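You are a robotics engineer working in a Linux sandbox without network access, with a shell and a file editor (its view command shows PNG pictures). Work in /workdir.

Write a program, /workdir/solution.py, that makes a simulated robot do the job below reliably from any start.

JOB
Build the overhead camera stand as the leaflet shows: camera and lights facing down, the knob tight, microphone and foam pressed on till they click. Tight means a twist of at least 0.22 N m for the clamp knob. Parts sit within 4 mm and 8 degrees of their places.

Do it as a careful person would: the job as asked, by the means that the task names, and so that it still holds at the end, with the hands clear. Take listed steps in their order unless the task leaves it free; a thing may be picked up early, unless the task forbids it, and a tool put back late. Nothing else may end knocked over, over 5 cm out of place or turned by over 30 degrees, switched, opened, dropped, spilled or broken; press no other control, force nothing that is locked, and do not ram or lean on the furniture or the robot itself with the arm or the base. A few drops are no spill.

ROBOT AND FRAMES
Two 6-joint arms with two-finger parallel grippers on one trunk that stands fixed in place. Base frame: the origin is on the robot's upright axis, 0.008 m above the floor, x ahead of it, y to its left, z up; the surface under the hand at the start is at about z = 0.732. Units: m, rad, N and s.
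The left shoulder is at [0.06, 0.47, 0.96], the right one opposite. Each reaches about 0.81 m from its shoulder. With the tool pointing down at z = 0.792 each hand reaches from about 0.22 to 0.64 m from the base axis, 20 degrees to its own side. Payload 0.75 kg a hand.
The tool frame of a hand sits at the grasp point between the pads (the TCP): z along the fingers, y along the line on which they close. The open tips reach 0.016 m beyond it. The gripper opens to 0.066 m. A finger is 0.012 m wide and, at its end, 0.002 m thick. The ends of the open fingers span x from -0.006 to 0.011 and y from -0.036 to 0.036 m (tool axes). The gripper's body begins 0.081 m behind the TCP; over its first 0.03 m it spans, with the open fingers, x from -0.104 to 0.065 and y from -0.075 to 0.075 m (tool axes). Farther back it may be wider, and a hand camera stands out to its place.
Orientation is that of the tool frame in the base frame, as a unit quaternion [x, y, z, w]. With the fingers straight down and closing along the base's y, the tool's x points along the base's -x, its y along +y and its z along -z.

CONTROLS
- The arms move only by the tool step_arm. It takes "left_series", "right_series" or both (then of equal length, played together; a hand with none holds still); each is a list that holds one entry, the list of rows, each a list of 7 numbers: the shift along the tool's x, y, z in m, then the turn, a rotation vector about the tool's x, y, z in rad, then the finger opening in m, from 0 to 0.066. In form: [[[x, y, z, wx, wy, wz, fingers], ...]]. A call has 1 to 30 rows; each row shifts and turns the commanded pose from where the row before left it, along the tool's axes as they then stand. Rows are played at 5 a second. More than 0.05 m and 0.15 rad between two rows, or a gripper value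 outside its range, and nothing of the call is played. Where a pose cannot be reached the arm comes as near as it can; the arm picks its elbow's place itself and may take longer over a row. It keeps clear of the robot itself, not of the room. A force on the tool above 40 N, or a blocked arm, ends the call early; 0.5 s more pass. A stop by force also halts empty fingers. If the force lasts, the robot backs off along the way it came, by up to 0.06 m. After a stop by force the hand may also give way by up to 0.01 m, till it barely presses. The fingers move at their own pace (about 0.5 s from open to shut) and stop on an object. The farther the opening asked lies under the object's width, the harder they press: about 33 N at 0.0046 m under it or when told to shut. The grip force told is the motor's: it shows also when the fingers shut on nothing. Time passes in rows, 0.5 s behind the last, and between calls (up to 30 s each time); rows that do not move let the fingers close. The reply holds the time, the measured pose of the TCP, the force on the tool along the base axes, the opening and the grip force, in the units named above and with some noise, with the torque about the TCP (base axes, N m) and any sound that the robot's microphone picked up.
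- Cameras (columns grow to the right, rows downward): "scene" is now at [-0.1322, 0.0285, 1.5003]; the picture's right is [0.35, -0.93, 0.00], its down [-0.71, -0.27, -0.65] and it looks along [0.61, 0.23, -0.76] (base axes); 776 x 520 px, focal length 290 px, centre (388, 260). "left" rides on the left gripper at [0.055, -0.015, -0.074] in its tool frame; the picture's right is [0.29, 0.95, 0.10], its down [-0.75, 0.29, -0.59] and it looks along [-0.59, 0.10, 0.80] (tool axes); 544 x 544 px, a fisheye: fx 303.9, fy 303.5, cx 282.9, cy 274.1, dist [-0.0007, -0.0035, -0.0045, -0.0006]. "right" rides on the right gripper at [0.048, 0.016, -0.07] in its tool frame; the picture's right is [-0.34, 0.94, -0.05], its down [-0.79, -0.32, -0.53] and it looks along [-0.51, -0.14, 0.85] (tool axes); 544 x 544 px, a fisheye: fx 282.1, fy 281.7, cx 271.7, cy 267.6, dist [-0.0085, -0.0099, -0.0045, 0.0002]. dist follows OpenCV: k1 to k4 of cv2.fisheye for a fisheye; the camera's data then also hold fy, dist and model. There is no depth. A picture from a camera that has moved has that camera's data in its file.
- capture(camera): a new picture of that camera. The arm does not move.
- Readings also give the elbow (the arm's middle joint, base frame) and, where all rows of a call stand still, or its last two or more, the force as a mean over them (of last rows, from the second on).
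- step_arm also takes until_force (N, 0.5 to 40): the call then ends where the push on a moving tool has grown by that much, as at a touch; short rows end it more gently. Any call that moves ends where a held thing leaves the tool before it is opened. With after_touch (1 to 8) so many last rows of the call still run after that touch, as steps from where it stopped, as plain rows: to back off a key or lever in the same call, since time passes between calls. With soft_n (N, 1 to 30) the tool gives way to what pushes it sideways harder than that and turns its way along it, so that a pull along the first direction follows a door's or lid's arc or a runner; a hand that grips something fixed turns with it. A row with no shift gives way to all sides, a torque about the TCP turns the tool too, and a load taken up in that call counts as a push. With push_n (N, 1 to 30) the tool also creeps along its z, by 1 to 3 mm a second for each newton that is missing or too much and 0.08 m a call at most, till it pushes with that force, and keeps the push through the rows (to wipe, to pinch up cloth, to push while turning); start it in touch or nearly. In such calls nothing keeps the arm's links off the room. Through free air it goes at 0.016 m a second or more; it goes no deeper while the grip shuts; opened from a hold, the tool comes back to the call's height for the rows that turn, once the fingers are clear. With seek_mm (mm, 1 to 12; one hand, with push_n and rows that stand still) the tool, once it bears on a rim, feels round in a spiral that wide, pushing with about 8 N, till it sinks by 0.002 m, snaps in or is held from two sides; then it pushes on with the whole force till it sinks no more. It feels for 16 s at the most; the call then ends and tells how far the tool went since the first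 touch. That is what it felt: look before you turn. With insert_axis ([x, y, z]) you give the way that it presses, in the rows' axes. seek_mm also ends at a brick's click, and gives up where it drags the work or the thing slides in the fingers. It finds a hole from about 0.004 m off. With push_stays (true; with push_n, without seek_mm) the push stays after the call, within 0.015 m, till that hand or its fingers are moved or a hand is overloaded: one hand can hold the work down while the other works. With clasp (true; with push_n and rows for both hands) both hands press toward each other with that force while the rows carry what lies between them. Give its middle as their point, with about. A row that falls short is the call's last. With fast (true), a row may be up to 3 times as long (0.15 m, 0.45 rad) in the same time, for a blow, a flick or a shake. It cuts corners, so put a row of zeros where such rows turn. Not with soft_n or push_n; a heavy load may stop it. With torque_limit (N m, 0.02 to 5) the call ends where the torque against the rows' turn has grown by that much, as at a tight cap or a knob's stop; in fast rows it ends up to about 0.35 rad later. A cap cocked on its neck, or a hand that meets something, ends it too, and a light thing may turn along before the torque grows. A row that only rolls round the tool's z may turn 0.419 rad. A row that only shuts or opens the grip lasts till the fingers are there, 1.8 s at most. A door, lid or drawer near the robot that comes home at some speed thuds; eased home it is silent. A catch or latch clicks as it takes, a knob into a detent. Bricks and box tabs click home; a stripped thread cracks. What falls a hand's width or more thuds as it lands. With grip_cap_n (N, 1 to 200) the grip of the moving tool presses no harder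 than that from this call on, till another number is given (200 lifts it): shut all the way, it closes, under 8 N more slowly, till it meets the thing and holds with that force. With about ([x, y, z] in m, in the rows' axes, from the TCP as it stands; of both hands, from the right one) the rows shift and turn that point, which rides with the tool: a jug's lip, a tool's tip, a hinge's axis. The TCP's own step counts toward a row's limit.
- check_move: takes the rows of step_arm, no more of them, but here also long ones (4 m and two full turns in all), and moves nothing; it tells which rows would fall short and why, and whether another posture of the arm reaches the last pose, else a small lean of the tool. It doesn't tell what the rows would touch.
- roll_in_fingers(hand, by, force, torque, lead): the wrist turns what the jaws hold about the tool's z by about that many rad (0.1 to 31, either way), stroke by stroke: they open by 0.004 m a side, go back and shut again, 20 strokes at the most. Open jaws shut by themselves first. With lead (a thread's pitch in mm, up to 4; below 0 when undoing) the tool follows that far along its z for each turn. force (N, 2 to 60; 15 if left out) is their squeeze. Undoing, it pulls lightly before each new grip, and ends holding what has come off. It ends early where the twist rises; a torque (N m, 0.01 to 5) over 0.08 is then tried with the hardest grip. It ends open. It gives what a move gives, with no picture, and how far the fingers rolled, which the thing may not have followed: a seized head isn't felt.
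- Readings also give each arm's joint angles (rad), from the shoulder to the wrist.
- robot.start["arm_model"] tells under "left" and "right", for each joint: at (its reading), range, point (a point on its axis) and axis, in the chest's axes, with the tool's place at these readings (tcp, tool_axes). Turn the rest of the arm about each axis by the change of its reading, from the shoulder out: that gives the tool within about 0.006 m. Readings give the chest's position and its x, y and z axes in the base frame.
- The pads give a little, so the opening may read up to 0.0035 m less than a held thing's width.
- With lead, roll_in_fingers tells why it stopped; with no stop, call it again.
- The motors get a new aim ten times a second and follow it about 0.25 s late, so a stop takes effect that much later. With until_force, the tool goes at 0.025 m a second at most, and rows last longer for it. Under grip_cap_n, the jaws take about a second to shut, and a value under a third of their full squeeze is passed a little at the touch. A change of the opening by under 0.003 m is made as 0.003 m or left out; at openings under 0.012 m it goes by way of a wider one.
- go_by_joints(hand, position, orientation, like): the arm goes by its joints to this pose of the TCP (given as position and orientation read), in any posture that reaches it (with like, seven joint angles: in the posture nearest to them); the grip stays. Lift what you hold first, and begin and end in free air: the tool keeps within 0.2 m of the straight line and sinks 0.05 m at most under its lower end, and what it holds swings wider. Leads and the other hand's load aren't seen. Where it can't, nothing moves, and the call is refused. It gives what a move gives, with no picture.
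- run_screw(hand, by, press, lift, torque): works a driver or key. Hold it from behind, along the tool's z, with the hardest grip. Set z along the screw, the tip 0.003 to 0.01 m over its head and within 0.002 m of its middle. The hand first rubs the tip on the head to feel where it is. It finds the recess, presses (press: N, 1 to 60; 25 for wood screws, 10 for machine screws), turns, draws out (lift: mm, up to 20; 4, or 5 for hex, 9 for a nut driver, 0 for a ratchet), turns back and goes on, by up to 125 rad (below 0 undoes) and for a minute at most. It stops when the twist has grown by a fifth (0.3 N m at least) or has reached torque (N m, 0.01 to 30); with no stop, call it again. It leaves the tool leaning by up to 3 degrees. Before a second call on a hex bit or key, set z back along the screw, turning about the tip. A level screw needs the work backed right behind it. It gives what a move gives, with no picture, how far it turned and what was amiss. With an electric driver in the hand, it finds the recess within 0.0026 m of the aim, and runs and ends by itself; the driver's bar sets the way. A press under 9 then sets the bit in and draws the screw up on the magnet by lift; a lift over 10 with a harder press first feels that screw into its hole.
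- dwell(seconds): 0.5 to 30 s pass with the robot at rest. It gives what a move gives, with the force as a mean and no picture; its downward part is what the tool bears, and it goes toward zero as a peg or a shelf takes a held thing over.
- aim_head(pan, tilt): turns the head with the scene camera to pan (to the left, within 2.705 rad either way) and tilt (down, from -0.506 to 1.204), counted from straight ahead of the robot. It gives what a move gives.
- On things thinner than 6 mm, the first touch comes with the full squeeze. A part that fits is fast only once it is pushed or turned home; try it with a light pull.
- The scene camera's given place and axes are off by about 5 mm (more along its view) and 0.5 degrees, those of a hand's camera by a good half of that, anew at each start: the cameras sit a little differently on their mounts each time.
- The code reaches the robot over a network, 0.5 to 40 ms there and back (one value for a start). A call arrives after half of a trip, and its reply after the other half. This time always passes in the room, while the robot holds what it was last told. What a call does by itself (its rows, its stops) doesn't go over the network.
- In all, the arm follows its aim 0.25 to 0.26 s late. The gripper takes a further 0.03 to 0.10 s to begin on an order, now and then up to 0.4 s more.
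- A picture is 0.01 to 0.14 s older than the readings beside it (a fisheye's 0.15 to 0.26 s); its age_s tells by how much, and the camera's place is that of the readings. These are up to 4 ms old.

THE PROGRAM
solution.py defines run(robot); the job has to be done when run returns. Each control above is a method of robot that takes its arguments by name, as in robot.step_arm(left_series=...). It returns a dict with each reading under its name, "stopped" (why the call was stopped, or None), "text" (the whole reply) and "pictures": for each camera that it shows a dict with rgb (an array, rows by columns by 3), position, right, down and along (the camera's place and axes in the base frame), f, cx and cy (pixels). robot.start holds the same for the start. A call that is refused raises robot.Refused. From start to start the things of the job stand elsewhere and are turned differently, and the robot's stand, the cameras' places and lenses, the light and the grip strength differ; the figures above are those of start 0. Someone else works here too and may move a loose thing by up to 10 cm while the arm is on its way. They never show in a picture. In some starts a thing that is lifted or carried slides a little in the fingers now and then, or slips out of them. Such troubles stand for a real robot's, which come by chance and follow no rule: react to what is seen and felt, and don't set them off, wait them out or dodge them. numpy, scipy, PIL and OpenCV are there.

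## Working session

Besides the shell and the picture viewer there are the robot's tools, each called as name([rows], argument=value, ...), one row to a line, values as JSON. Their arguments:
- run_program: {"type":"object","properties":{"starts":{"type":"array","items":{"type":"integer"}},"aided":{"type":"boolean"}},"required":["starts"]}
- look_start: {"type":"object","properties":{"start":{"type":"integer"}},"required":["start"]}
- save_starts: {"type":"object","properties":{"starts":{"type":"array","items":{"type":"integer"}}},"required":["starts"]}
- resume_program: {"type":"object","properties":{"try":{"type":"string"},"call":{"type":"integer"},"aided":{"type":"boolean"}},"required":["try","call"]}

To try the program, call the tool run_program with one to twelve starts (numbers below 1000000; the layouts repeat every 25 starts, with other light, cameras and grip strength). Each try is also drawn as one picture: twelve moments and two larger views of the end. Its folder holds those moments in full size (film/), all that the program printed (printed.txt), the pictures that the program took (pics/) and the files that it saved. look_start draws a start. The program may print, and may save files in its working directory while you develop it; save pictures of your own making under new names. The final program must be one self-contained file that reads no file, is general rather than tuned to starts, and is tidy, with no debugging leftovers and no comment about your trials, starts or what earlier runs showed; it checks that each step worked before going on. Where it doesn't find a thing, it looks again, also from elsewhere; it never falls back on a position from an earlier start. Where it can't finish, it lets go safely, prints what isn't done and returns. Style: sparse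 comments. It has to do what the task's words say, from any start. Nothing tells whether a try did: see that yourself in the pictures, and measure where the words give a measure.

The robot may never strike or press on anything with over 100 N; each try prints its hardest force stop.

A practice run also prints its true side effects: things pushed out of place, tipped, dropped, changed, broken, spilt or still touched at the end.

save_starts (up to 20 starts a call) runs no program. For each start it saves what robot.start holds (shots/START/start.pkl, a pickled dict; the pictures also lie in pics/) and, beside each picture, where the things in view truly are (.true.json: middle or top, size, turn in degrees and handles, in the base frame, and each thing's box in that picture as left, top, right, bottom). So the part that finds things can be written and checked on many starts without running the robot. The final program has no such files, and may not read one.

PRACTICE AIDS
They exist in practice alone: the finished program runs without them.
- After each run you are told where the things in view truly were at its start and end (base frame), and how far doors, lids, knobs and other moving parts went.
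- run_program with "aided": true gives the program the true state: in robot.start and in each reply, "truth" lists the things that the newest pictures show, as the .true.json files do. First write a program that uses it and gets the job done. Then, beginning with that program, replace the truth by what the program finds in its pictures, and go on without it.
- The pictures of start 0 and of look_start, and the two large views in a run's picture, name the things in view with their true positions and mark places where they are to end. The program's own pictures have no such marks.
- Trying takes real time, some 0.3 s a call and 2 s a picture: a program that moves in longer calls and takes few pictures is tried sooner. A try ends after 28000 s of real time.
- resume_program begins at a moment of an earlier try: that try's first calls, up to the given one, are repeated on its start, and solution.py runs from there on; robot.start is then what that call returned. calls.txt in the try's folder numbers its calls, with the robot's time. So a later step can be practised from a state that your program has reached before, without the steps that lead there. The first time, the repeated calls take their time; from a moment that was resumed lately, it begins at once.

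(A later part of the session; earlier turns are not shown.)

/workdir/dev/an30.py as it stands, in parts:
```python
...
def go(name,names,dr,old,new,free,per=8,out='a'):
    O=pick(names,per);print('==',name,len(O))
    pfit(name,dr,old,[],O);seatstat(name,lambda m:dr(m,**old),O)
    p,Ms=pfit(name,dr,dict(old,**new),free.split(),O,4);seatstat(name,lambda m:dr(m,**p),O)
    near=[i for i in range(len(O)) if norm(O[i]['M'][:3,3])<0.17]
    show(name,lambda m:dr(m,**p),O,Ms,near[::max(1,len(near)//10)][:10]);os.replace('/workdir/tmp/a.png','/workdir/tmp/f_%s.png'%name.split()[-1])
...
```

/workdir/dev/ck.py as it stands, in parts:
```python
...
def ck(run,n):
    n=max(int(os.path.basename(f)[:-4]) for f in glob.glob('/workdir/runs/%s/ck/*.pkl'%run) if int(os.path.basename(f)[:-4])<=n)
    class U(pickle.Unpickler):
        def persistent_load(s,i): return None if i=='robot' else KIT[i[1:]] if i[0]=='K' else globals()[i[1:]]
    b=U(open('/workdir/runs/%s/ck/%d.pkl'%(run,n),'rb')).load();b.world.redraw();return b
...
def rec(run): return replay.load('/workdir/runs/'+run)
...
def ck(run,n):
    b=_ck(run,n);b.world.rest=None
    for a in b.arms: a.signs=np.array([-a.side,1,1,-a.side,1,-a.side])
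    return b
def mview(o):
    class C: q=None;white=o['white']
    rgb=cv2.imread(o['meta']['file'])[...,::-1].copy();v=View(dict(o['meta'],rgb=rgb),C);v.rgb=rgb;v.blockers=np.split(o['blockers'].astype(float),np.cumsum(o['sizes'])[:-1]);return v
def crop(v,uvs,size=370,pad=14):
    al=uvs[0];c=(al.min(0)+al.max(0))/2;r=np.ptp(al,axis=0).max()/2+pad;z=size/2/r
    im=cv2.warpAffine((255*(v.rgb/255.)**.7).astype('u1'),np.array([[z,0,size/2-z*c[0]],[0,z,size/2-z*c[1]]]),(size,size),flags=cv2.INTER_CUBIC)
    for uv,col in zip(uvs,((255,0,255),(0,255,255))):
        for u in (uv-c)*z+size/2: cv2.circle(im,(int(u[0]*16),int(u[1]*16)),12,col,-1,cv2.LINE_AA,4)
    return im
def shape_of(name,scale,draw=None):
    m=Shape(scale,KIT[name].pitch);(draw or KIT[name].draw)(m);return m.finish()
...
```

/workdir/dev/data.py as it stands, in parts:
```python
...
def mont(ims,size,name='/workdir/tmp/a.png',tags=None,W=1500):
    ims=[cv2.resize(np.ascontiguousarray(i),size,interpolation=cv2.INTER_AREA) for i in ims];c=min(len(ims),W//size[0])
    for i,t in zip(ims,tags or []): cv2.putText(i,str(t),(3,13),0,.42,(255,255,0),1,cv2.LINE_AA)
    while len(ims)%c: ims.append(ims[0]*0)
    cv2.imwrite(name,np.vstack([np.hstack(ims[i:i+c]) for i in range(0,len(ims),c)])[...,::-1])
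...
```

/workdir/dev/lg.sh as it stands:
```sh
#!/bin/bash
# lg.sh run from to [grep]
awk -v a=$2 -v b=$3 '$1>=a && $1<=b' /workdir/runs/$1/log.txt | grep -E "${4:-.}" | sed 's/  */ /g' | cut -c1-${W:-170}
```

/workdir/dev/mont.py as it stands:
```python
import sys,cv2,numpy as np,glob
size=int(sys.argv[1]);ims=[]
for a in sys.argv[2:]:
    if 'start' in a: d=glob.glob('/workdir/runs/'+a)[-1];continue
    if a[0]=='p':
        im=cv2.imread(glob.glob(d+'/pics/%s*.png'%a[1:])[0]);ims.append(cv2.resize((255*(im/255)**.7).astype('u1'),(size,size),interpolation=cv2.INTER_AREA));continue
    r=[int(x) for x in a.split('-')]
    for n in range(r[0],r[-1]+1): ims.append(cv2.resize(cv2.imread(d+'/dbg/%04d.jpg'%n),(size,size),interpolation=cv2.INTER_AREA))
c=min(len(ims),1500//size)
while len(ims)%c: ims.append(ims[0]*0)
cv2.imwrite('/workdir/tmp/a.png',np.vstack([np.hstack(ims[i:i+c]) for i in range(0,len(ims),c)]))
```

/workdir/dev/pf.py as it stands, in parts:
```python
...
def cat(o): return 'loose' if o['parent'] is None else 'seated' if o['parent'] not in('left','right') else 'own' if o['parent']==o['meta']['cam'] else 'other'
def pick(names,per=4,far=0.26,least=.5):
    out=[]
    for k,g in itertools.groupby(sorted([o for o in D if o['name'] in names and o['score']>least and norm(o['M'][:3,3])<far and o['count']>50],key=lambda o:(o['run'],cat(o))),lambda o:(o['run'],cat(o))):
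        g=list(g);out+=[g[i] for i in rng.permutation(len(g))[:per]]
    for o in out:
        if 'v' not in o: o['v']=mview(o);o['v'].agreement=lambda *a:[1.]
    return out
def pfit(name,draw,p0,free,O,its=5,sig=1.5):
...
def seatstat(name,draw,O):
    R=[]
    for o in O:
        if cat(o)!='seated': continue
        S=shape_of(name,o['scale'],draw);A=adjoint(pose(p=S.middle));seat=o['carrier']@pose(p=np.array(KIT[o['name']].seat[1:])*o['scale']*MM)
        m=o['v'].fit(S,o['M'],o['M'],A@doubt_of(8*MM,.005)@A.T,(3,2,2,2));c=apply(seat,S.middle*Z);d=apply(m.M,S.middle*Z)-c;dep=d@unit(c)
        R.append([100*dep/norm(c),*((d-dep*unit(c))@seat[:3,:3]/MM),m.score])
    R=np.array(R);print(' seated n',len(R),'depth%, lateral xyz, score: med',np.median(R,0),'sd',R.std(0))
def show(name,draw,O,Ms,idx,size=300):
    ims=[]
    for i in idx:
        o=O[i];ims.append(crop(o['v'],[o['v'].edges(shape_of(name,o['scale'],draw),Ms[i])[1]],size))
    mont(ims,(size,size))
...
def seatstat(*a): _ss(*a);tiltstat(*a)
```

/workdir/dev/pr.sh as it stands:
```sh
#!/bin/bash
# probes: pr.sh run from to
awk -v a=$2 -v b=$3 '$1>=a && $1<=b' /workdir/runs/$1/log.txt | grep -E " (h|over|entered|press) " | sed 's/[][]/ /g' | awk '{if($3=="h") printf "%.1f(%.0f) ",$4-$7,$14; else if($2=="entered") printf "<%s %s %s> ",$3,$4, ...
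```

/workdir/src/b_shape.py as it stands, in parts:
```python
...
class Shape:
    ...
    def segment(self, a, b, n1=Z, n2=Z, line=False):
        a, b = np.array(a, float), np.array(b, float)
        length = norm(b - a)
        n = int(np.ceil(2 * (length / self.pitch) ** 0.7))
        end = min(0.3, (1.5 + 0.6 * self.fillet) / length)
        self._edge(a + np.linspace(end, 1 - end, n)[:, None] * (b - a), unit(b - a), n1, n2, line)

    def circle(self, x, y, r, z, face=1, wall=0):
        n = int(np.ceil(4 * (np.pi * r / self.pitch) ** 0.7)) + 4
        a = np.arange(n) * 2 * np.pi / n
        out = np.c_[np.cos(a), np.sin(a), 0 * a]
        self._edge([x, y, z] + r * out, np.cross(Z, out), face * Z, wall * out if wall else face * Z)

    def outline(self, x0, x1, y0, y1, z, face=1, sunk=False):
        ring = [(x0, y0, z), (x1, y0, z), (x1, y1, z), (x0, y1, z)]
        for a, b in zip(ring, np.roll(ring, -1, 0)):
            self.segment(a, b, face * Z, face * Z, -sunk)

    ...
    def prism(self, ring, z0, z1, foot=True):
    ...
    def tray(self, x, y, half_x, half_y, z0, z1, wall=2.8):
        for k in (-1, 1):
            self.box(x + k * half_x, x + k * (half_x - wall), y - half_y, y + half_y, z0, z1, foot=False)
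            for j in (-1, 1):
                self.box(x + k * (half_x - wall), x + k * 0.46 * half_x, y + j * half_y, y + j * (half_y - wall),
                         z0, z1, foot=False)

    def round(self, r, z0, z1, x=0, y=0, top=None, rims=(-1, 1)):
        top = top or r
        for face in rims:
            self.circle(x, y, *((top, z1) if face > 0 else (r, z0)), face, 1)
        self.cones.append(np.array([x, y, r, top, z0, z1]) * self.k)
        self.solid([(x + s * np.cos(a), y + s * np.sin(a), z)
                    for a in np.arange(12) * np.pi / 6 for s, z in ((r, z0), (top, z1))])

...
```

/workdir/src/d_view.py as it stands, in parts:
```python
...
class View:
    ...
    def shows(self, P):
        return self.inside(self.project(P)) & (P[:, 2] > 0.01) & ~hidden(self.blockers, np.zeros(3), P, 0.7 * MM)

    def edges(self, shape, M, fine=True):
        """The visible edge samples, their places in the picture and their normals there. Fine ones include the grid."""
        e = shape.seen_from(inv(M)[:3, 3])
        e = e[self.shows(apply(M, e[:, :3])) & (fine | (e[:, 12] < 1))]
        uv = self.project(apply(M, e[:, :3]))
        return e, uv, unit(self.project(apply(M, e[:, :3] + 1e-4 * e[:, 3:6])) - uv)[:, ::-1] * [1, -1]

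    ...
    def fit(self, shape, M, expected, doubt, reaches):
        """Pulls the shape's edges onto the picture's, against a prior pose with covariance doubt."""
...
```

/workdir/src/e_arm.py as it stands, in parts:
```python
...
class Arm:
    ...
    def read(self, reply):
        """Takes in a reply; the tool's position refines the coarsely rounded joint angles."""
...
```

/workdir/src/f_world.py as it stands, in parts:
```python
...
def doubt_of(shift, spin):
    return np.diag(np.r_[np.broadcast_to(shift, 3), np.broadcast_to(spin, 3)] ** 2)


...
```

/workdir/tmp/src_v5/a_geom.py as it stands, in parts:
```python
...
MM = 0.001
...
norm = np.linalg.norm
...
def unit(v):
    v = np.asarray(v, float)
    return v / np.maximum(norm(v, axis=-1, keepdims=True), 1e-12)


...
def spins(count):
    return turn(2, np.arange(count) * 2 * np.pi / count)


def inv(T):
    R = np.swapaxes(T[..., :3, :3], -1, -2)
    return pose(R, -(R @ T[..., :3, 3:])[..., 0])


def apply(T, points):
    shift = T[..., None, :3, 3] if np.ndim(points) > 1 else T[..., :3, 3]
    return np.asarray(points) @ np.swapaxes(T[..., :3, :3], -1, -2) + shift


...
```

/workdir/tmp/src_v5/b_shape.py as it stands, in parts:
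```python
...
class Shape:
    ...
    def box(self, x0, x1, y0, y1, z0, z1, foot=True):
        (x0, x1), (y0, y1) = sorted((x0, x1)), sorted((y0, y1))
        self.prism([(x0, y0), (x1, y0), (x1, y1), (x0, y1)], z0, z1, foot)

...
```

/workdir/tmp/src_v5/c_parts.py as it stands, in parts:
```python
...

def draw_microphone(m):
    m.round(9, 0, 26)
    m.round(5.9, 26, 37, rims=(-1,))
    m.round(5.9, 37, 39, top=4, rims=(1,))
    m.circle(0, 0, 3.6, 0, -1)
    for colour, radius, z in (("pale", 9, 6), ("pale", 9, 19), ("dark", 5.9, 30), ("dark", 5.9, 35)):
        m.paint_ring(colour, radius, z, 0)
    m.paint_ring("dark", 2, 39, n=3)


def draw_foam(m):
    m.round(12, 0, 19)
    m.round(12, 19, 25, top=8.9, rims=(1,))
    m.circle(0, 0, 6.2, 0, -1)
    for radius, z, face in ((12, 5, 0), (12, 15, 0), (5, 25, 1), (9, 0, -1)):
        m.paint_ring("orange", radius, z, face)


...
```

```bash
cd /workdir && cat > dev/an31.py <<'EOF'
exec(open('/workdir/dev/pf.py').read())
def puck(m,R,z0,z1,r,lr,lz,lf,br,bz):
    m.fillet=r;m.round(R,z0,z1);m.fillet=lf;m.round(lr,lz,z0,rims=(-1,));m.fillet=0;m.circle(0,0,br,bz)
O=pick(['first light','second light'],10)
for r in map(float,sys.argv[1:]):
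    print('r',r)
    p,Ms=pfit('first light',puck,dict(R=20,z0=9.4,z1=27.4,r=r,lr=15,lz=0,lf=1.2,br=5.1,bz=28.4),'z0 z1 lr lf br bz'.split(),O,5,3);seatstat('first light',lambda m:puck(m,**p),O)
near=[i for i in range(len(O)) if norm(O[i]['M'][:3,3])<0.2];near.sort(key=lambda i:-unit(Ms[i][:3,3])@Ms[i][:3,2])
show('first light',lambda m:puck(m,**p),O,Ms,near[:12],370)
EOF
(python3 dev/an31.py 1 1.5 > tmp/o1.txt 2>&1 & python3 dev/an31.py 2.5 2 > tmp/o2.txt 2>&1; wait); cat tmp/o1.txt tmp/o2.txt | grep -v "^[0-3] "
```

```text
r 1.0
4 score 0.746 {'z0': 9.36, 'z1': 27.01, 'lr': 15.09, 'lf': 1.53, 'br': 5.05, 'bz': 28.55}
 seated n 50 depth%, lateral xyz, score: med [ 0.19  0.01  0.07 -0.13  0.72] sd [0.71 0.34 0.28 0.21 0.08]
 tilt n 71 [1.26 1.94 3.01]
r 1.5
4 score 0.742 {'z0': 9.18, 'z1': 27.38, 'lr': 15.11, 'lf': 1.84, 'br': 5.07, 'bz': 28.64}
 seated n 50 depth%, lateral xyz, score: med [ 0.18 -0.    0.07 -0.17  0.72] sd [0.77 0.35 0.3  0.22 0.07]
 tilt n 71 [1.04 1.76 2.25]
r 2.5
4 score 0.741 {'z0': 8.35, 'z1': 28.03, 'lr': 15.08, 'lf': 1.92, 'br': 5.08, 'bz': 28.51}
 seated n 50 depth%, lateral xyz, score: med [ 0.24  0.04  0.09 -0.14  0.71] sd [0.82 0.34 0.29 0.23 0.06]
 tilt n 71 [1.02 1.68 2.23]
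r 2.0
4 score 0.739 {'z0': 8.96, 'z1': 27.84, 'lr': 15.1, 'lf': 2.13, 'br': 5.08, 'bz': 28.73}
 seated n 50 depth%, lateral xyz, score: med [ 0.33 -0.02  0.08 -0.2   0.72] sd [0.84 0.37 0.31 0.25 0.07]
 tilt n 71 [1.02 1.67 2.29]
```

View /workdir/tmp/a.png

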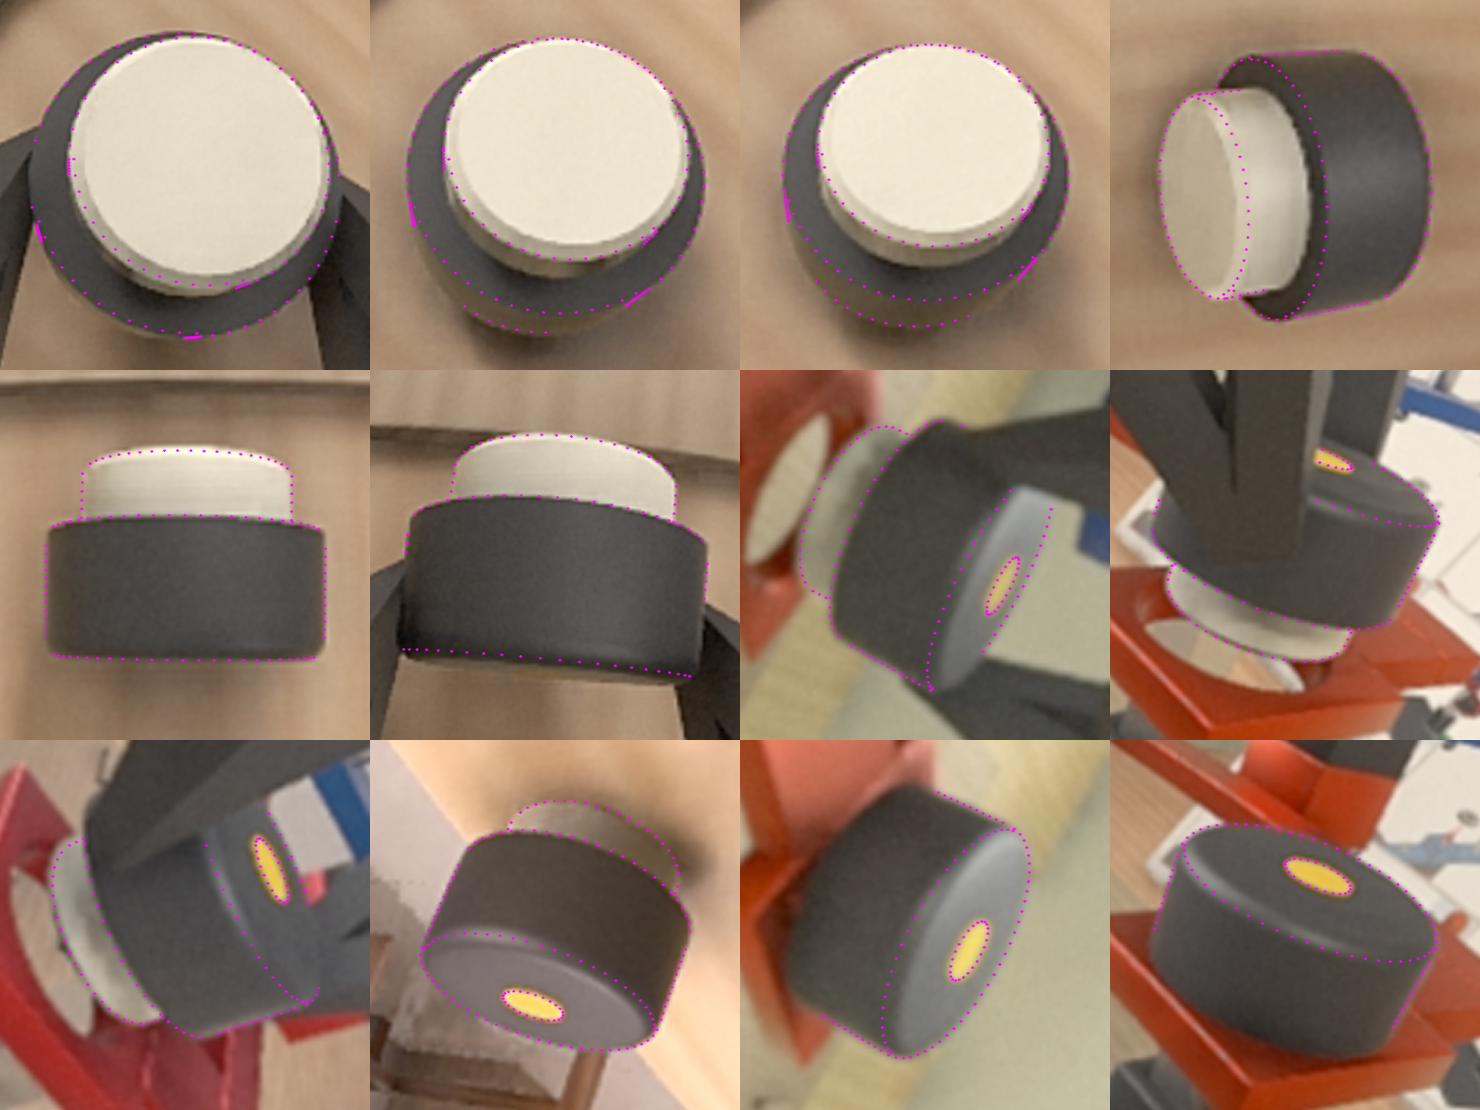

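```bash
cd /workdir && cat > dev/an31.py <<'EOF'
src=open('/workdir/dev/an30.py').read();exec(src[:src.index('w=sys')])
def puck(m,R,z0,z1,r,lr,lz,lf,br,bz):
    m.round(R,z0,z1,rims=(-1,));m.circle(0,0,br,bz);m.circle(0,0,lr+.1,z0,-1);m.fillet=r;m.circle(0,0,R,z1,1,1);m.fillet=lf;m.round(lr,lz,z0,rims=(-1,))
def knob(m,R,z0,z1,r,n,b):
    m.fillet=r;m.prism(R*spins(6)[:,:2,0],z0,z1);m.fillet=0;m.round(n,0,z0,rims=(-1,));m.circle(0,0,b,z1)
def mic(m,R,z0,r,n,z1,f,b):
    m.fillet=r;m.round(R,0,z0);m.fillet=0;m.circle(0,0,b,0,-1);m.circle(0,0,n+.1,z0);m.fillet=f;m.round(n,z0,z1,rims=(1,))
def foam(m,R,z1,f,r,b):
    m.circle(0,0,b,0,-1);m.fillet=r;m.round(R,0,z1,rims=(-1,));m.fillet=f;m.circle(0,0,R,z1,1,1)
w=sys.argv[1:]
if 'puck' in w: go('first light',['first light','second light'],puck,dict(R=20,z0=9.8,z1=27.8,r=2,lr=15,lz=0,lf=2,br=5.1,bz=28.5),{},'z0 z1 r lr lf br bz',10)
if 'knob' in w: go('knob',['knob'],knob,dict(R=17,z0=8,z1=20,r=0,n=9,b=4.15),dict(r=.5),'z0 z1 r n b',5)
if 'mic' in w:
    O=pick(['microphone']);pfit('microphone',lambda m:draw_microphone(m),{},[],O);seatstat('microphone',draw_microphone,O)
    go('microphone',['microphone'],mic,dict(R=9,z0=26,r=0,n=5.9,z1=39,f=2,b=3.6),dict(r=.5),'z0 r n z1 f b')
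if 'foam' in w:
    O=pick(['foam']);pfit('foam',lambda m:draw_foam(m),{},[],O);seatstat('foam',draw_foam,O)
    go('foam',['foam'],foam,dict(R=12,z1=25,f=5,r=0.3,b=6.2),{},'z1 f r b')
EOF
(python3 dev/an31.py puck foam > tmp/o1.txt 2>&1 & python3 dev/an31.py knob mic > tmp/o2.txt 2>&1; wait); cat tmp/o1.txt tmp/o2.txt | grep -v "^[12] "; python3 -c "
import cv2,numpy as np
cv2.imwrite('tmp/a.png',cv2.resize(np.vstack([cv2.imread('tmp/f_%s.png'%n) for n in ('knob','microphone','foam')]),None,fx=.8,fy=.8,interpolation=cv2.INTER_AREA))"
```

```text
== first light 183
0 score 0.738 {}
 seated n 50 depth%, lateral xyz, score: med [ 0.32  0.    0.07 -0.13  0.7 ] sd [0.75 0.34 0.28 0.22 0.06]
 tilt n 71 [1.22 1.88 2.33]
0 score 0.738 {'z0': 9.92, 'z1': 27.88, 'r': 2.33, 'lr': 15.13, 'lf': 1.88, 'br': 5.09, 'bz': 28.46}
3 score 0.743 {'z0': 9.7, 'z1': 27.8, 'r': 2.74, 'lr': 15.09, 'lf': 1.48, 'br': 5.09, 'bz': 28.2}
 seated n 50 depth%, lateral xyz, score: med [ 0.05 -0.01  0.07 -0.03  0.7 ] sd [0.74 0.33 0.24 0.22 0.06]
 tilt n 71 [0.9  1.71 2.24]
0 score 0.642 {}
 seated n 10 depth%, lateral xyz, score: med [-0.38 -0.01 -0.1  -0.27  0.55] sd [0.73 0.15 0.31 0.44 0.03]
 tilt n 22 [2.21 3.87 5.59]
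== foam 73
0 score 0.606 {}
 seated n 18 depth%, lateral xyz, score: med [1.61 0.03 0.15 0.21 0.56] sd [0.65 0.13 0.18 0.26 0.07]
 tilt n 36 [4.34 6.91 9.24]
0 score 0.606 {'z1': 25.42, 'f': 7.86, 'r': 0.82, 'b': 6.27}
3 score 0.676 {'z1': 25.04, 'f': 8.41, 'r': 0.18, 'b': 6.27}
 seated n 18 depth%, lateral xyz, score: med [0.23 0.26 0.37 0.92 0.68] sd [0.81 0.28 0.22 0.3  0.03]
 tilt n 36 [0.89 1.59 2.26]
== knob 120
0 score 0.796 {}
 seated n 40 depth%, lateral xyz, score: med [-0.96 -0.21 -0.06 -0.05  0.81] sd [1.35 0.85 0.65 1.61 0.05]
 tilt n 56 [0.42 0.71 1.04]
0 score 0.783 {'z0': 7.88, 'z1': 19.92, 'r': 0.02, 'n': 8.83, 'b': 4.14}
3 score 0.797 {'z0': 8.0, 'z1': 19.98, 'r': -0.03, 'n': 8.89, 'b': 4.15}
 seated n 40 depth%, lateral xyz, score: med [-1.   -0.21 -0.07 -0.04  0.81] sd [1.36 0.85 0.65 1.6  0.05]
 tilt n 56 [0.41 0.74 1.07]
0 score 0.675 {}
 seated n 14 depth%, lateral xyz, score: med [ 0.18 -0.01  0.14  0.12  0.7 ] sd [0.9  0.17 0.12 0.22 0.08]
 tilt n 13 [1.12 1.44 2.81]
== microphone 75
0 score 0.622 {}
 seated n 19 depth%, lateral xyz, score: med [-0.1  -0.05  0.11 -0.06  0.66] sd [0.92 0.19 0.11 0.25 0.06]
 tilt n 18 [1.3  2.79 4.63]
0 score 0.620 {'z0': 26.47, 'r': 0.54, 'n': 5.76, 'z1': 39.84, 'f': 3.26, 'b': 3.65}
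3 score 0.656 {'z0': 26.99, 'r': 1.15, 'n': 5.76, 'z1': 40.2, 'f': 4.0, 'b': 3.64}
 seated n 19 depth%, lateral xyz, score: med [-0.58  0.02  0.17  0.09  0.66] sd [1.34 0.11 0.13 0.19 0.06]
 tilt n 18 [1.88 2.97 3.92]
```

View /workdir/tmp/a.png

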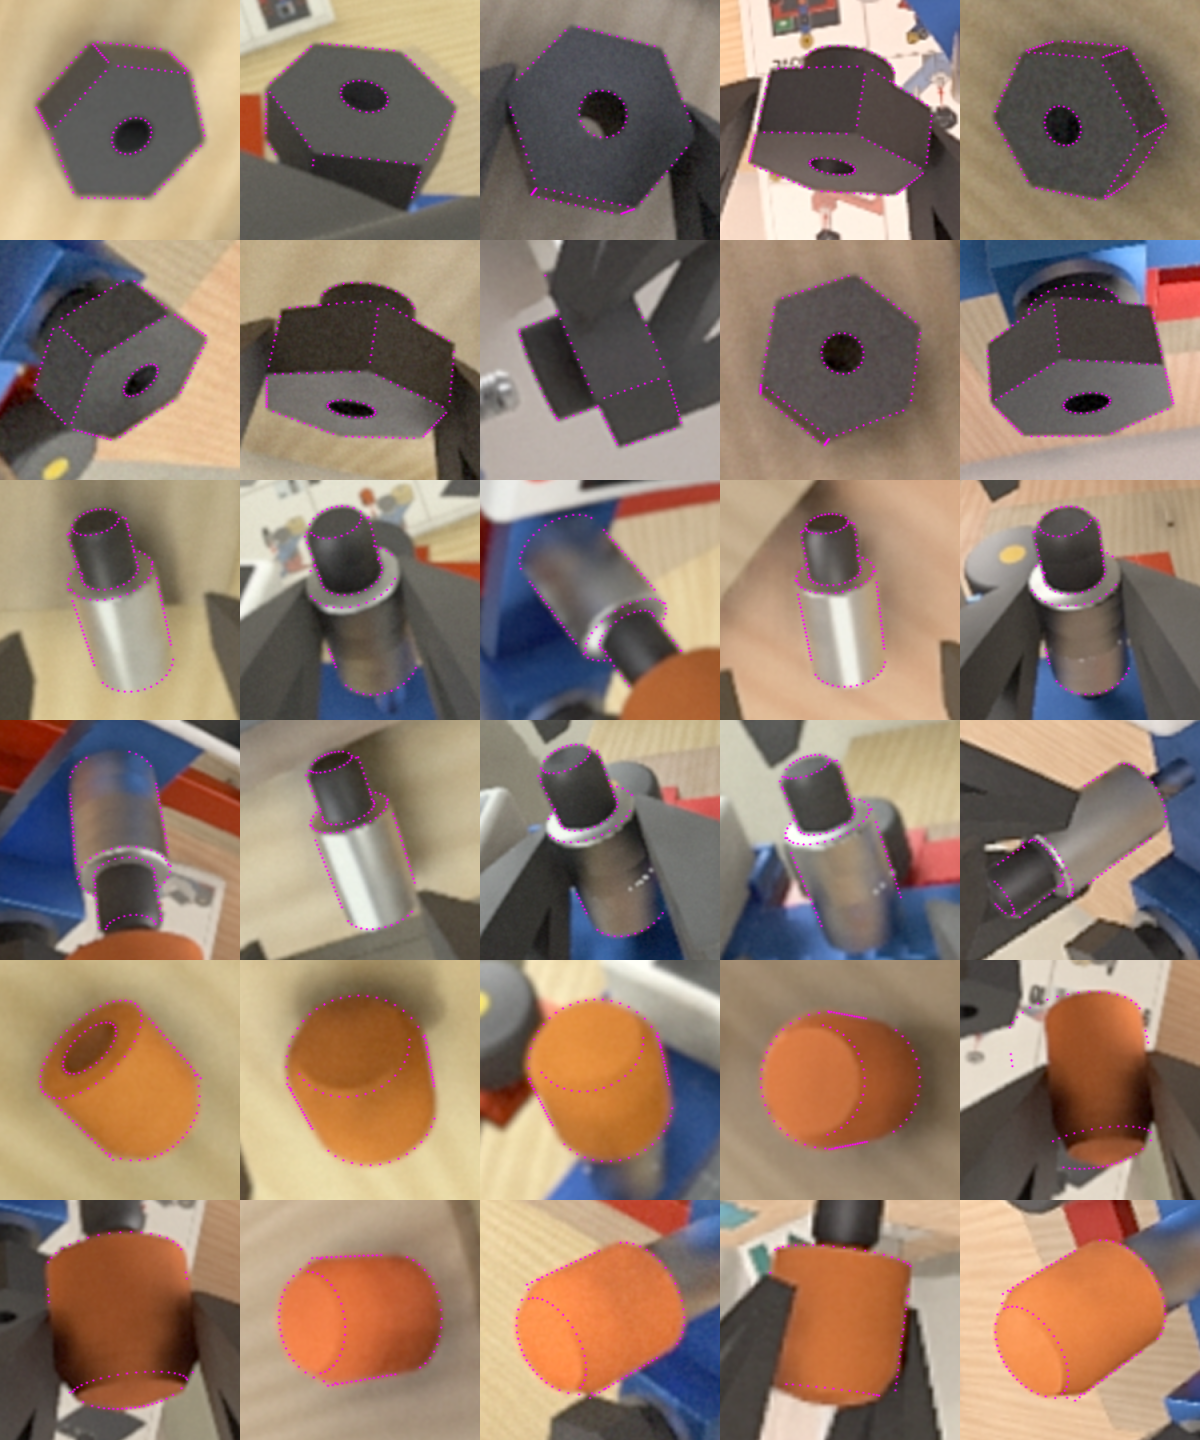

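```bash
cd /workdir && cat > dev/an32.py <<'EOF'
src=open('/workdir/dev/an30.py').read();exec(src[:src.index('w=sys')])
def mic(m,R,z0,r,n,zc,z1,t,b):
    m.fillet=r;m.round(R,0,z0);m.fillet=0;m.circle(0,0,b,0,-1);m.round(n,z0,zc,rims=());m.round(n,zc,z1,top=t,rims=(1,))
def foam(m,R,zc,z1,t,r,b):
    m.circle(0,0,b,0,-1);m.round(R,zc,z1,top=t,rims=(1,));m.fillet=r;m.round(R,0,zc,rims=(-1,))
w=sys.argv[1:]
if 'mic' in w: go('microphone',['microphone'],mic,dict(R=9,z0=26,r=0,n=5.9,zc=37,z1=39,t=4,b=3.6),dict(r=.5),'z0 r n zc z1 t b')
if 'foam' in w:
    D=[o for o in D if cat(o) in('loose','seated')]
    go('foam',['foam'],foam,dict(R=12,zc=19,z1=25,t=8.9,r=0,b=6.2),{},'zc z1 t r b')
EOF
(python3 dev/an32.py foam > tmp/o1.txt 2>&1 & python3 dev/an32.py mic > tmp/o2.txt 2>&1; wait); cat tmp/o1.txt tmp/o2.txt | grep -v "^[12] "; for r in runs/021*; do n=$(grep "===== foam" $r/log.txt | head -1 | cut -d' ' -f1); [ -n "$n" ] && { echo $r; W=130 dev/lg.sh ${r#runs/} $n $((n+85)) "closed|entered|press|EVENT" | head -7; }; done
```

```text
== foam 60
0 score 0.729 {}
 seated n 18 depth%, lateral xyz, score: med [-0.1  -0.04 -0.08 -0.2   0.63] sd [0.71 0.16 0.2  0.33 0.03]
 tilt n 37 [2.01 2.91 3.73]
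0 score 0.729 {'zc': 19.2, 'z1': 24.24, 't': 9.04, 'r': 0.7, 'b': 6.33}
3 score 0.824 {'zc': 18.52, 'z1': 23.52, 't': 9.19, 'r': 0.85, 'b': 6.25}
 seated n 18 depth%, lateral xyz, score: med [0.16 0.07 0.3  0.7  0.8 ] sd [0.5  0.24 0.2  0.21 0.06]
 tilt n 37 [0.73 1.29 1.78]
== microphone 75
0 score 0.676 {}
 seated n 19 depth%, lateral xyz, score: med [0.28 0.04 0.15 0.12 0.72] sd [0.86 0.16 0.11 0.19 0.08]
 tilt n 18 [1.13 2.12 3.39]
0 score 0.680 {'z0': 26.53, 'r': 0.76, 'n': 5.78, 'zc': 37.34, 'z1': 39.47, 't': 4.41, 'b': 3.61}
3 score 0.711 {'z0': 26.74, 'r': 0.74, 'n': 5.82, 'zc': 37.28, 'z1': 39.73, 't': 4.4, 'b': 3.6}
 seated n 19 depth%, lateral xyz, score: med [ 0.1   0.16 -0.04 -0.35  0.71] sd [0.69 0.25 0.13 0.17 0.07]
 tilt n 18 [1.73 2.67 3.19]
runs/021_start51
1500 r closed 22.61 F [3.7 1.5 -0.4] w 13.7 
1517 entered 0.2 8.4 0.5
1521 EVENT snap None
1521 r press 6 [0.3 -0.2 8.9] F [1.8 2.2 9.4] w 21.5 snap
runs/021_start55
2095 r closed 22.19 F [1.200 1.200 -0.600] w 13.4 
2140 entered 0.7 6.3 0.4
2145 EVENT snap None
runs/021_start56
1419 r closed 22.63 F [-5.2 -4.4 1.9] w 14.7 
runs/021_start58
1952 r closed 23.8 F [-0.2 -1.6 0.6] w 15.6 
1976 entered 0.3 9.9 0.6
1979 EVENT snap None
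runs/021_start59
1245 r closed 22.46 F [3.1 0.4 3.0] w 13.6 
1264 entered 2.4 9.9 1.0
1267 EVENT snap None
runs/021_start63
1301 r closed 23.78 F [-0.700 -0.200 -0.100] w 15.2 
1325 entered 0.6 8.1 0.1
1328 EVENT snap None
runs/021_start72
2236 r closed 23.21 F [-4.1 -2.8 1.9] w 14.3 
2251 entered 0.5 9.2 0.1
2253 EVENT snap None
```

```bash
cd /workdir && dev/pr.sh 021_start56 1419 1620 | cut -c1-220; W=120 dev/lg.sh 021_start56 1419 1470 "foam"; dev/pr.sh 021_start55 1987 2150;  W=120 dev/lg.sh 021_start55 2095 2150 "foam"
```

```text
1444 12.3: 12.3(-2) 10.6(2) 10.5(4) 10.8(1) 11.1(6) 
1460 12.3: 11.8(2) 10.9(4) 11.0(8) 12.2(10) 
1479 12.3: 12.2(1) 11.0(0) 11.9(6) 10.9(7) 10.6(7) 11.0(9) 
1498 12.3: 11.7(2) 12.0(4) 10.8(8) 
1514 12.3: 14.6(1) 12.5(0) 9.8(-2) 10.1(7) 10.1(3) 10.1(8) <5.1 10.4 1.3> 
1531 12.3: 12.9(1) 11.5(3) 11.7(3) 10.4(6) 10.7(5) 
1549 12.3: 12.6(1) 11.0(2) 10.9(4) 11.0(6) 
1559 12.3: 12.1(1) 10.4(3) 9.4(7) <2.4 10.2 0.9> 9.7(3) 10.5(-0) 10.5(5) P6:9.6(10) P10:5.6(10) P14:-0.3(14) P18:-2.3(18) P22:-25.8(12) P26:-67.0(8) P30:-72.2(20) P34:-72.9(27) P38:-73.3(33) 
1601 12.3: 17.6(2) 12.7(3) 13.1(1) 12.5(7) 12.3(8) 
1618 12.3: 12.3(2) 11.1(0) 
1421 see 1091 r foam track BAD 0.36 n68 s4 [1.2 2.2 0.6 27.9 -27.9 -0.2]
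1421 see 1092 r foam rival BAD 0.48 n64 s0 [6.2 -0.1 -0.5 38.0 -37.9 -0.3]
1421 plan foam ((right [0.518 0.041 0.968] lean 46 w 23 2.2))
1424 see 1093 r foam track BAD 0.29 n67 s2 [0.8 1.3 0.6 9.9 2.8 0.1]
1424 see 1094 r foam rival ok 0.53 n65 s0 [-1.8 7.0 -0.6 53.3 -17.4 308.5]
1424 TROUBLE the foam or its place has shifted
1428 see 1106 r foam track ok 0.53 n64 s0 [-0.1 0.2 0.0 8.8 -4.8 0.0]
1428 see 1107 r foam rival BAD 0.53 n63 s0 [-0.3 0.4 -0.1 10.2 -14.8 -344.0]
1428 ===== foam t 2205 cpu 253
1428 plan foam ((right [0.518 0.042 0.968] lean 43 w 23 2))
1431 see 1108 r foam track ok 0.50 n63 s0 [0.1 -0.0 0.1 7.1 -9.9 0.1]
1431 see 1109 r foam rival BAD 0.51 n63 s0 [0.1 -0.1 0.1 11.8 -18.0 -286.0]
1436 see 1121 r foam track ok 0.47 n84 s9 [-1.5 -1.0 -0.1 1.5 5.7 -0.0]
1436 see 1122 r foam rival BAD 0.49 n80 s0 [-1.4 -1.9 0.1 2.0 1.6 -61.2]
1437 see 1147 l foam track BAD 0.07 n86 s1 [0.2 -0.4 0.2 0.9 2.2 0.1]
1452 see 1148 r foam track ok 0.50 n81 s1 [0.1 -0.4 0.1 6.5 -9.0 0.1]
1452 see 1149 r foam rival BAD 0.50 n81 s0 [0.2 -0.7 0.3 16.3 -16.0 -187.6]
1453 see 1174 l foam track BAD 0.11 n85 s0 [-0.0 -0.0 0.1 -2.1 -1.9 -0.0]
1469 see 1175 r foam track ok 0.49 n81 s0 [-0.0 -0.2 0.0 2.9 -1.0 0.0]
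1469 see 1176 r foam rival BAD 0.49 n81 s0 [-0.4 -0.7 0.1 -14.5 18.4 -137.7]
1470 see 1202 l foam track BAD 0.15 n108 s0 [-0.1 0.1 -0.0 -0.7 -0.8 -0.1]

2016 9.2: 8.5(7) 9.1(5) 8.8(8) 8.3(8) 8.5(10) 
2031 9.2: 9.4(3) 9.9(9) 
2048 9.9: 9.6(3) 8.6(3) 9.6(8) 8.8(6) 8.6(10) 
2058 9.9: 9.8(0) 6.6(1) <0.6 8.0 0.4> 2.3(3) 2.1(6) 2.1(8) 1.8(7) P6:2.6(10) P10:1.3(13) P14:0.8(15) P18:0.1(18) 
2115 12.0: 19.3(2) 17.8(2) 14.8(2) 12.6(1) 12.7(2) 13.4(2) 12.7(8) 11.9(10) 
2136 12.0: 10.9(1) 10.4(2) 7.6(2) <0.7 6.3 0.4> 2.6(1) 3.5(0) 2.0(2) 2.7(-2) 0.5(4) 
2097 see 2004 r foam track BAD 0.31 n50 s0 [-0.0 0.5 -0.2 -5.6 -10.0 -0.0]
2097 see 2005 r foam rival BAD 0.36 n66 s0 [1.3 1.4 -5.6 347.9 11.0 -32.4]
2097 plan foam ((right [0.495 0.016 0.963] lean 30 w 22 1.7))
2100 see 2006 r foam track BAD 0.31 n50 s0 [0.2 -0.2 -0.4 0.3 -6.0 0.0]
2100 see 2007 r foam rival BAD 0.43 n75 s0 [-0.8 -2.3 3.0 -437.9 170.3 -14.0]
2105 see 2016 r foam track ok 0.87 n69 s2 [0.7 0.2 1.3 8.7 12.9 -0.0]
2106 see 2038 l foam track ok 0.55 n65 s0 [-0.1 0.1 0.2 5.7 1.4 0.1]
2126 see 2039 r foam track ok 0.87 n70 s1 [-0.0 -0.0 0.0 -12.3 -6.7 -0.0]
2127 see 2060 l foam track BAD 0.31 n65 s5 [0.2 -0.3 0.3 -17.3 -15.0 0.1]
2140 see 2061 r foam track ok 0.87 n70 s0 [0.0 -0.0 0.1 -6.9 -3.2 -0.0]
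2149 see 2080 r foam track ok 0.66 n79 s2 [0.9 -0.1 1.8 3.3 14.6 0.0]
2150 see 2093 l foam track ok 0.45 n112 s2 [-0.3 0.4 -0.6 2.8 2.0 -0.1]
2150 see 2094 l foam rival BAD 0.53 n104 s0 [-1.6 -0.4 -1.0 194.3 -281.4 -113.4]
2150 misfit foam 0.6 0.9 0.9
2150 misfit foam 0.6 0.9 0.9
```

```bash
cd /workdir && cat > dev/an33.py <<'EOF'
exec(open('/workdir/dev/ck.py').read())
for run,a,b in(('51',1498,1524),('55',2093,2120),('56',1417,1445),('58',1950,1981),('59',1243,1268),('63',1299,1329),('72',2234,2255)):
    R=rec('021_start'+run);print(run,' '.join('%s%.1f/%.0f'%(n[0],r['right_width']*1e3,r['right_grip_force']) for n,k,r in R[a:b] if isinstance(r,dict) and 'right_width' in r))
print(R[2236][2]['text'])
EOF
python3 dev/an33.py; python3 dev/mont.py 300 021_start55 2004 2006 2016 2038 2061 && cp tmp/a.png tmp/a1.png && python3 dev/mont.py 300 021_start56 1091 1106 1121 1147 1202 && python3 -c "
import cv2,numpy as np
cv2.imwrite('tmp/a.png',np.vstack([cv2.imread('tmp/a1.png'),cv2.imread('tmp/a.png')]))"
```

```text
51 s36.6/0 s36.6/0 s13.7/33 s13.7/33 s13.7/33 g13.7/32 s20.4/33 s21.5/33 g21.5/33 s21.5/33 s21.5/33 s21.5/33 s21.5/33 s21.5/33 s21.5/33 s21.5/33 s21.5/33 s21.5/32 s21.5/33 s21.5/33 s36.3/0
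55 s35.8/0 s35.8/0 s13.4/33 s13.4/33 s13.4/33 g13.4/33 s19.5/34 s20.8/33 g20.8/32 s20.8/34 s20.8/33 s20.8/33 s20.8/33 s20.8/33 s20.8/33 s20.8/34 s20.8/34 s20.8/33 s20.8/33 s20.8/33 s20.8/33 s20.8/33 s20.8/33
56 s37.1/0 s14.7/29 s14.7/29 s14.7/29 g14.7/29 g14.7/30 g14.7/29 s14.7/29 s14.7/29 g14.7/29 s19.5/30 s21.4/29 g21.4/29 s21.4/29 s21.4/29 s21.4/29 s21.4/29 s21.4/30 s21.4/29 s21.4/29 s21.4/29
58 s38.1/0 s38.1/0 s15.6/28 s15.5/28 s15.5/28 s15.5/28 g15.5/28 s20.7/28 s22.4/28 g22.4/28 s22.4/28 s22.4/29 s22.4/28 s22.4/28 s22.4/28 s22.4/28 s22.4/28 s22.4/27 s22.4/28 s22.4/28 s22.4/28 s22.4/28 s22.4/28 s22.4/28 s22.4/28 s22.4/28
59 s36.7/0 s36.7/0 s13.6/33 s13.6/33 s13.6/33 s13.6/33 g13.6/32 s18.9/33 s21.0/33 g21.0/33 s21.0/33 s21.0/33 s21.0/33 s21.0/33 s21.0/33 s21.0/33 s21.0/33 s21.0/33 s21.0/33 s21.0/33
63 s38.1/0 s38.1/0 s15.2/33 s15.2/34 s15.2/33 s15.2/33 g15.2/33 s20.7/34 s22.6/33 g22.6/33 s22.6/33 s22.6/33 s22.6/33 s22.6/33 s22.6/33 s22.6/33 s22.6/33 s22.6/32 s22.6/33 s22.6/34 s22.6/33 s22.6/33 s22.6/33 s22.6/33 s22.6/33
72 s37.1/0 s14.3/30 s14.3/30 s14.3/30 g14.3/30 s20.3/30 s22.0/30 g22.0/30 s22.0/30 s22.0/30 s22.0/30 s22.0/30 s22.0/30 s22.0/30 s22.0/30
time_s: 3041.7
left_position: [0.3248, 0.4433, 1.1142]
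left_orientation: [0.051, 0.991, -0.004, 0.122]
left_wrist_force: [-1.9, 0.5, -1.4]
left_mean force: [-0.52, 0.05, -1.11]
left_ft_torque: [-0.02, -0.04, -0.03]
left_width: 0.0661
left_grip_force: 0.1
left_joint angles: [0.105, -0.452, 0.0, 1.847, -0.005, 1.503, 0.002]
left_elbow: [-0.017, 0.4779, 1.256]
right_position: [0.6214, -0.1357, 0.7774]
right_orientation: [0.915, -0.048, 0.401, 0.001]
right_wrist_force: [-4.1, -2.8, 1.9]
right_mean force: [-4.11, -3.15, 1.78]
right_ft_torque: [0.08, 0.07, 0.0]
right_width: 0.0143
right_grip_force: 29.6
right_joint angles: [0.689, 0.997, 0.0, 1.138, -1.051, 0.611, -1.574]
right_elbow: [0.279, -0.2889, 1.073]
right joints allow a turn about the tool's z of: [4.538, -1.396]
chest position: [-0.0001, 0.0001, 0.96]
chest axes: [[1.0, 0.0, 0.0], [0.0, 1.0, 0.0], [0.0, 0.0, 1.0]]
head pan, tilt: [0.0, 0.901]
```

View /workdir/tmp/a.png

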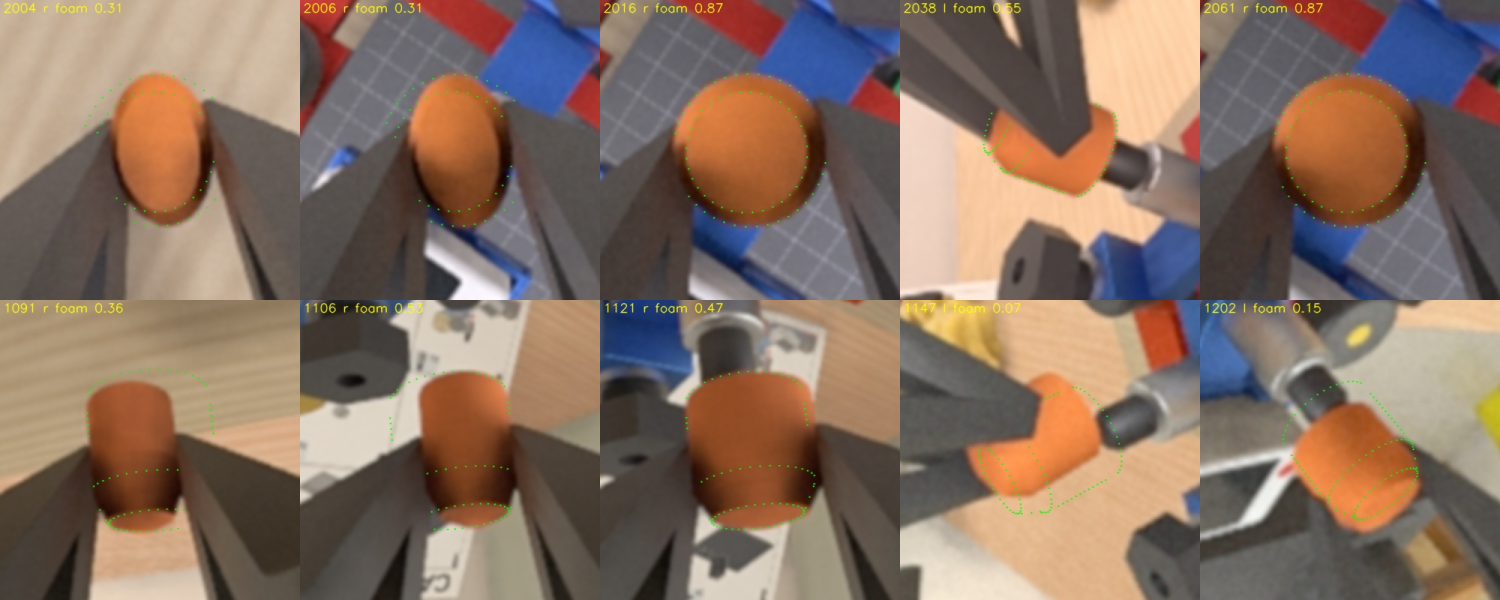

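```bash
cd /workdir && ls runs/021_start59; ls runs | tail -20; cat > dev/an34.py <<'EOF'
src=open('/workdir/dev/an30.py').read();exec(src[:src.index('w=sys')])
def seatstat(*a): pass
def base(m,a,y0,y1,z0,r,s,sz,sr,h,hz,tx,ty,ta,tb,tz,tw):
    m.fillet=r;m.box(-a,a,y0,y1,z0,12);m.fillet=sr;m.box(-s,s,-s,s,12,sz,foot=False);m.fillet=0;m.outline(-s-.1,s+.1,-s-.1,s+.1,12);m.outline(-h,h,-h,h,hz,sunk=True)
    for x in range(-80, 81, 20): m.segment((x, -144, 12), (x, -20, 12), line=True)
    for y in range(-132, -31, 20): m.segment((-92, y, 12), (92, y, 12), line=True)
    m.tray(tx,ty,ta,tb,12,tz,tw)
def boom(m,a,z0,z1,r,w,yr,t,ta,tb,tz,tw,ty,pr,py,pz,qr,qy,qz,lx,lr):
    m.fillet=r;m.box(-a,a,-a,a,z0,z1);m.box(-w,w,a,yr,z0,t);m.box(-w,w,ty+tb,-a,z0,t);m.box(-ta,ta,ty-tb,ty+tb,z0,7);m.tray(0,ty,ta,tb,7,tz,tw);m.fillet=0
    m.round(pr,t,pz,y=py,rims=(1,));m.round(qr,t,qz,y=qy,rims=(1,))
    for z,f in((z0,-1),(z1,1)): m.outline(-6.15,6.15,-6.15,6.15,z,f);m.circle(lx,ty,lr,min(z,7),f)
w=sys.argv[1:]
if 'base' in w:
    D=[o for o in D if norm(apply(o['M'],[.06,0,.015]))<.17]
    go('base',['base'],base,dict(a=99.7,y0=-151.7,y1=27.7,z0=2.8,r=0,s=18.6,sz=67.3,sr=0,h=10.1,hz=66.1,tx=62,ty=0,ta=28.5,tb=19.5,tz=17.6,tw=2.8),dict(r=1,sr=1,a=100,y0=-152,y1=28,s=19),'a y0 y1 z0 r s sz sr tx ty ta tb tz tw',14)
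if 'boom' in w: go('boom',['boom'],boom,dict(a=13.95,z0=.3,z1=21.7,r=0,w=12,yr=69.7,t=7.6,ta=32.8,tb=23.8,tz=13.6,tw=2.8,ty=-100,pr=3.6,py=56,pz=31.3,qr=3.2,qy=-48,qz=17,lx=12.2,lr=12.45),dict(r=.7,z0=0,z1=22,t=8,tz=14),'a z1 r w yr t ta tb tz tw pr py pz qr qy qz lx lr',4)
EOF
(python3 dev/an34.py base > tmp/o1.txt 2>&1 & python3 dev/an34.py boom > tmp/o2.txt 2>&1; wait); cat tmp/o1.txt tmp/o2.txt | grep -v "^[12] "
```

```text
calls.txt
ck
dbg
film
film.png
log.txt
pics
printed.txt
rec.pkl
solution.py
021_start55
021_start56
021_start58
021_start59
021_start60
021_start63
021_start69
021_start70
021_start72
021_start73
022_start60
023_start60
024_start60
025_start60
026_start60
027_start60
028_start60
029_start60
030_start60
replay
== base 57
0 score 0.727 {}
0 score 0.726 {'a': 99.85, 'y0': -151.74, 'y1': 27.66, 'z0': 1.89, 'r': 1.68, 's': 18.73, 'sz': 67.38, 'sr': 0.68, 'tx': 61.92, 'ty': -0.16, 'ta': 28.46, 'tb': 19.39, 'tz': 17.98, 'tw': 2.51}
3 score 0.759 {'a': 99.65, 'y0': -151.31, 'y1': 27.4, 'z0': 2.07, 'r': 0.8, 's': 18.6, 'sz': 67.43, 'sr': 0.13, 'tx': 61.98, 'ty': -0.29, 'ta': 28.36, 'tb': 19.43, 'tz': 18.49, 'tw': 2.41}
== boom 112
0 score 0.640 {}
0 score 0.637 {'a': 13.92, 'z1': 21.9, 'r': 0.23, 'w': 11.95, 'yr': 69.9, 't': 7.73, 'ta': 32.53, 'tb': 23.8, 'tz': 13.78, 'tw': 2.9, 'pr': 3.53, 'py': 55.83, 'pz': 31.33, 'qr': 3.35, 'qy': -47.98, 'qz': 16.96, 'lx': 12.05, 'lr': 12.4}
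3 score 0.657 {'a': 13.84, 'z1': 21.7, 'r': -0.24, 'w': 11.85, 'yr': 69.88, 't': 7.54, 'ta': 32.43, 'tb': 23.63, 'tz': 13.46, 'tw': 2.65, 'pr': 3.53, 'py': 55.65, 'pz': 31.23, 'qr': 3.39, 'qy': -47.98, 'qz': 16.86, 'lx': 11.93, 'lr': 12.39}
```

```bash
cd /workdir && cat > dev/an35.py <<'EOF'
src=open('/workdir/dev/an34.py').read();exec(src[:src.index('w=sys.argv[1')])
p={'a': 99.65, 'y0': -151.31, 'y1': 27.4, 'z0': 2.07, 'r': 0.8, 's': 18.6, 'sz': 67.43, 'sr': 0.13, 'tx': 61.98, 'ty': -0.29, 'ta': 28.36, 'tb': 19.43, 'tz': 18.49, 'tw': 2.41,'h':10.1,'hz':66.1}
O=[o for o in D if o['name']=='base' and o['score']>.6];O.sort(key=lambda o:norm(apply(o['M'],[.06,0,.015])));ims=[];last=[]
for o in O:
    v=mview(o);c=apply(o['M'],np.array([[.062+x,y,.02] for x in(-.027,.027) for y in(-.018,.018)])*o['scale'])
    e=inv(o['M'])[:3,3]
    if v.shows(c).sum()<4 or any(norm(e-l)<.03 for l in last): continue
    last.append(e);S=shape_of('base',o['scale'],lambda m:base(m,**p));M=v.fit(S,o['M'],o['M'],doubt_of(3*MM,.03),(3,2,2)).M
    E,uv,_=v.edges(S,M);k=(E[:,0]>.03)&(E[:,1]>-.021)&(E[:,2]>.0125);v.rgb=(255*(v.rgb/255.)**.7)
    ims+=[crop(v,[uv[k]],370,12)]
    if len(ims)==12: break
mont(ims,(370,370))
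EOF
python3 dev/an35.py
```

```text
(no output)
```

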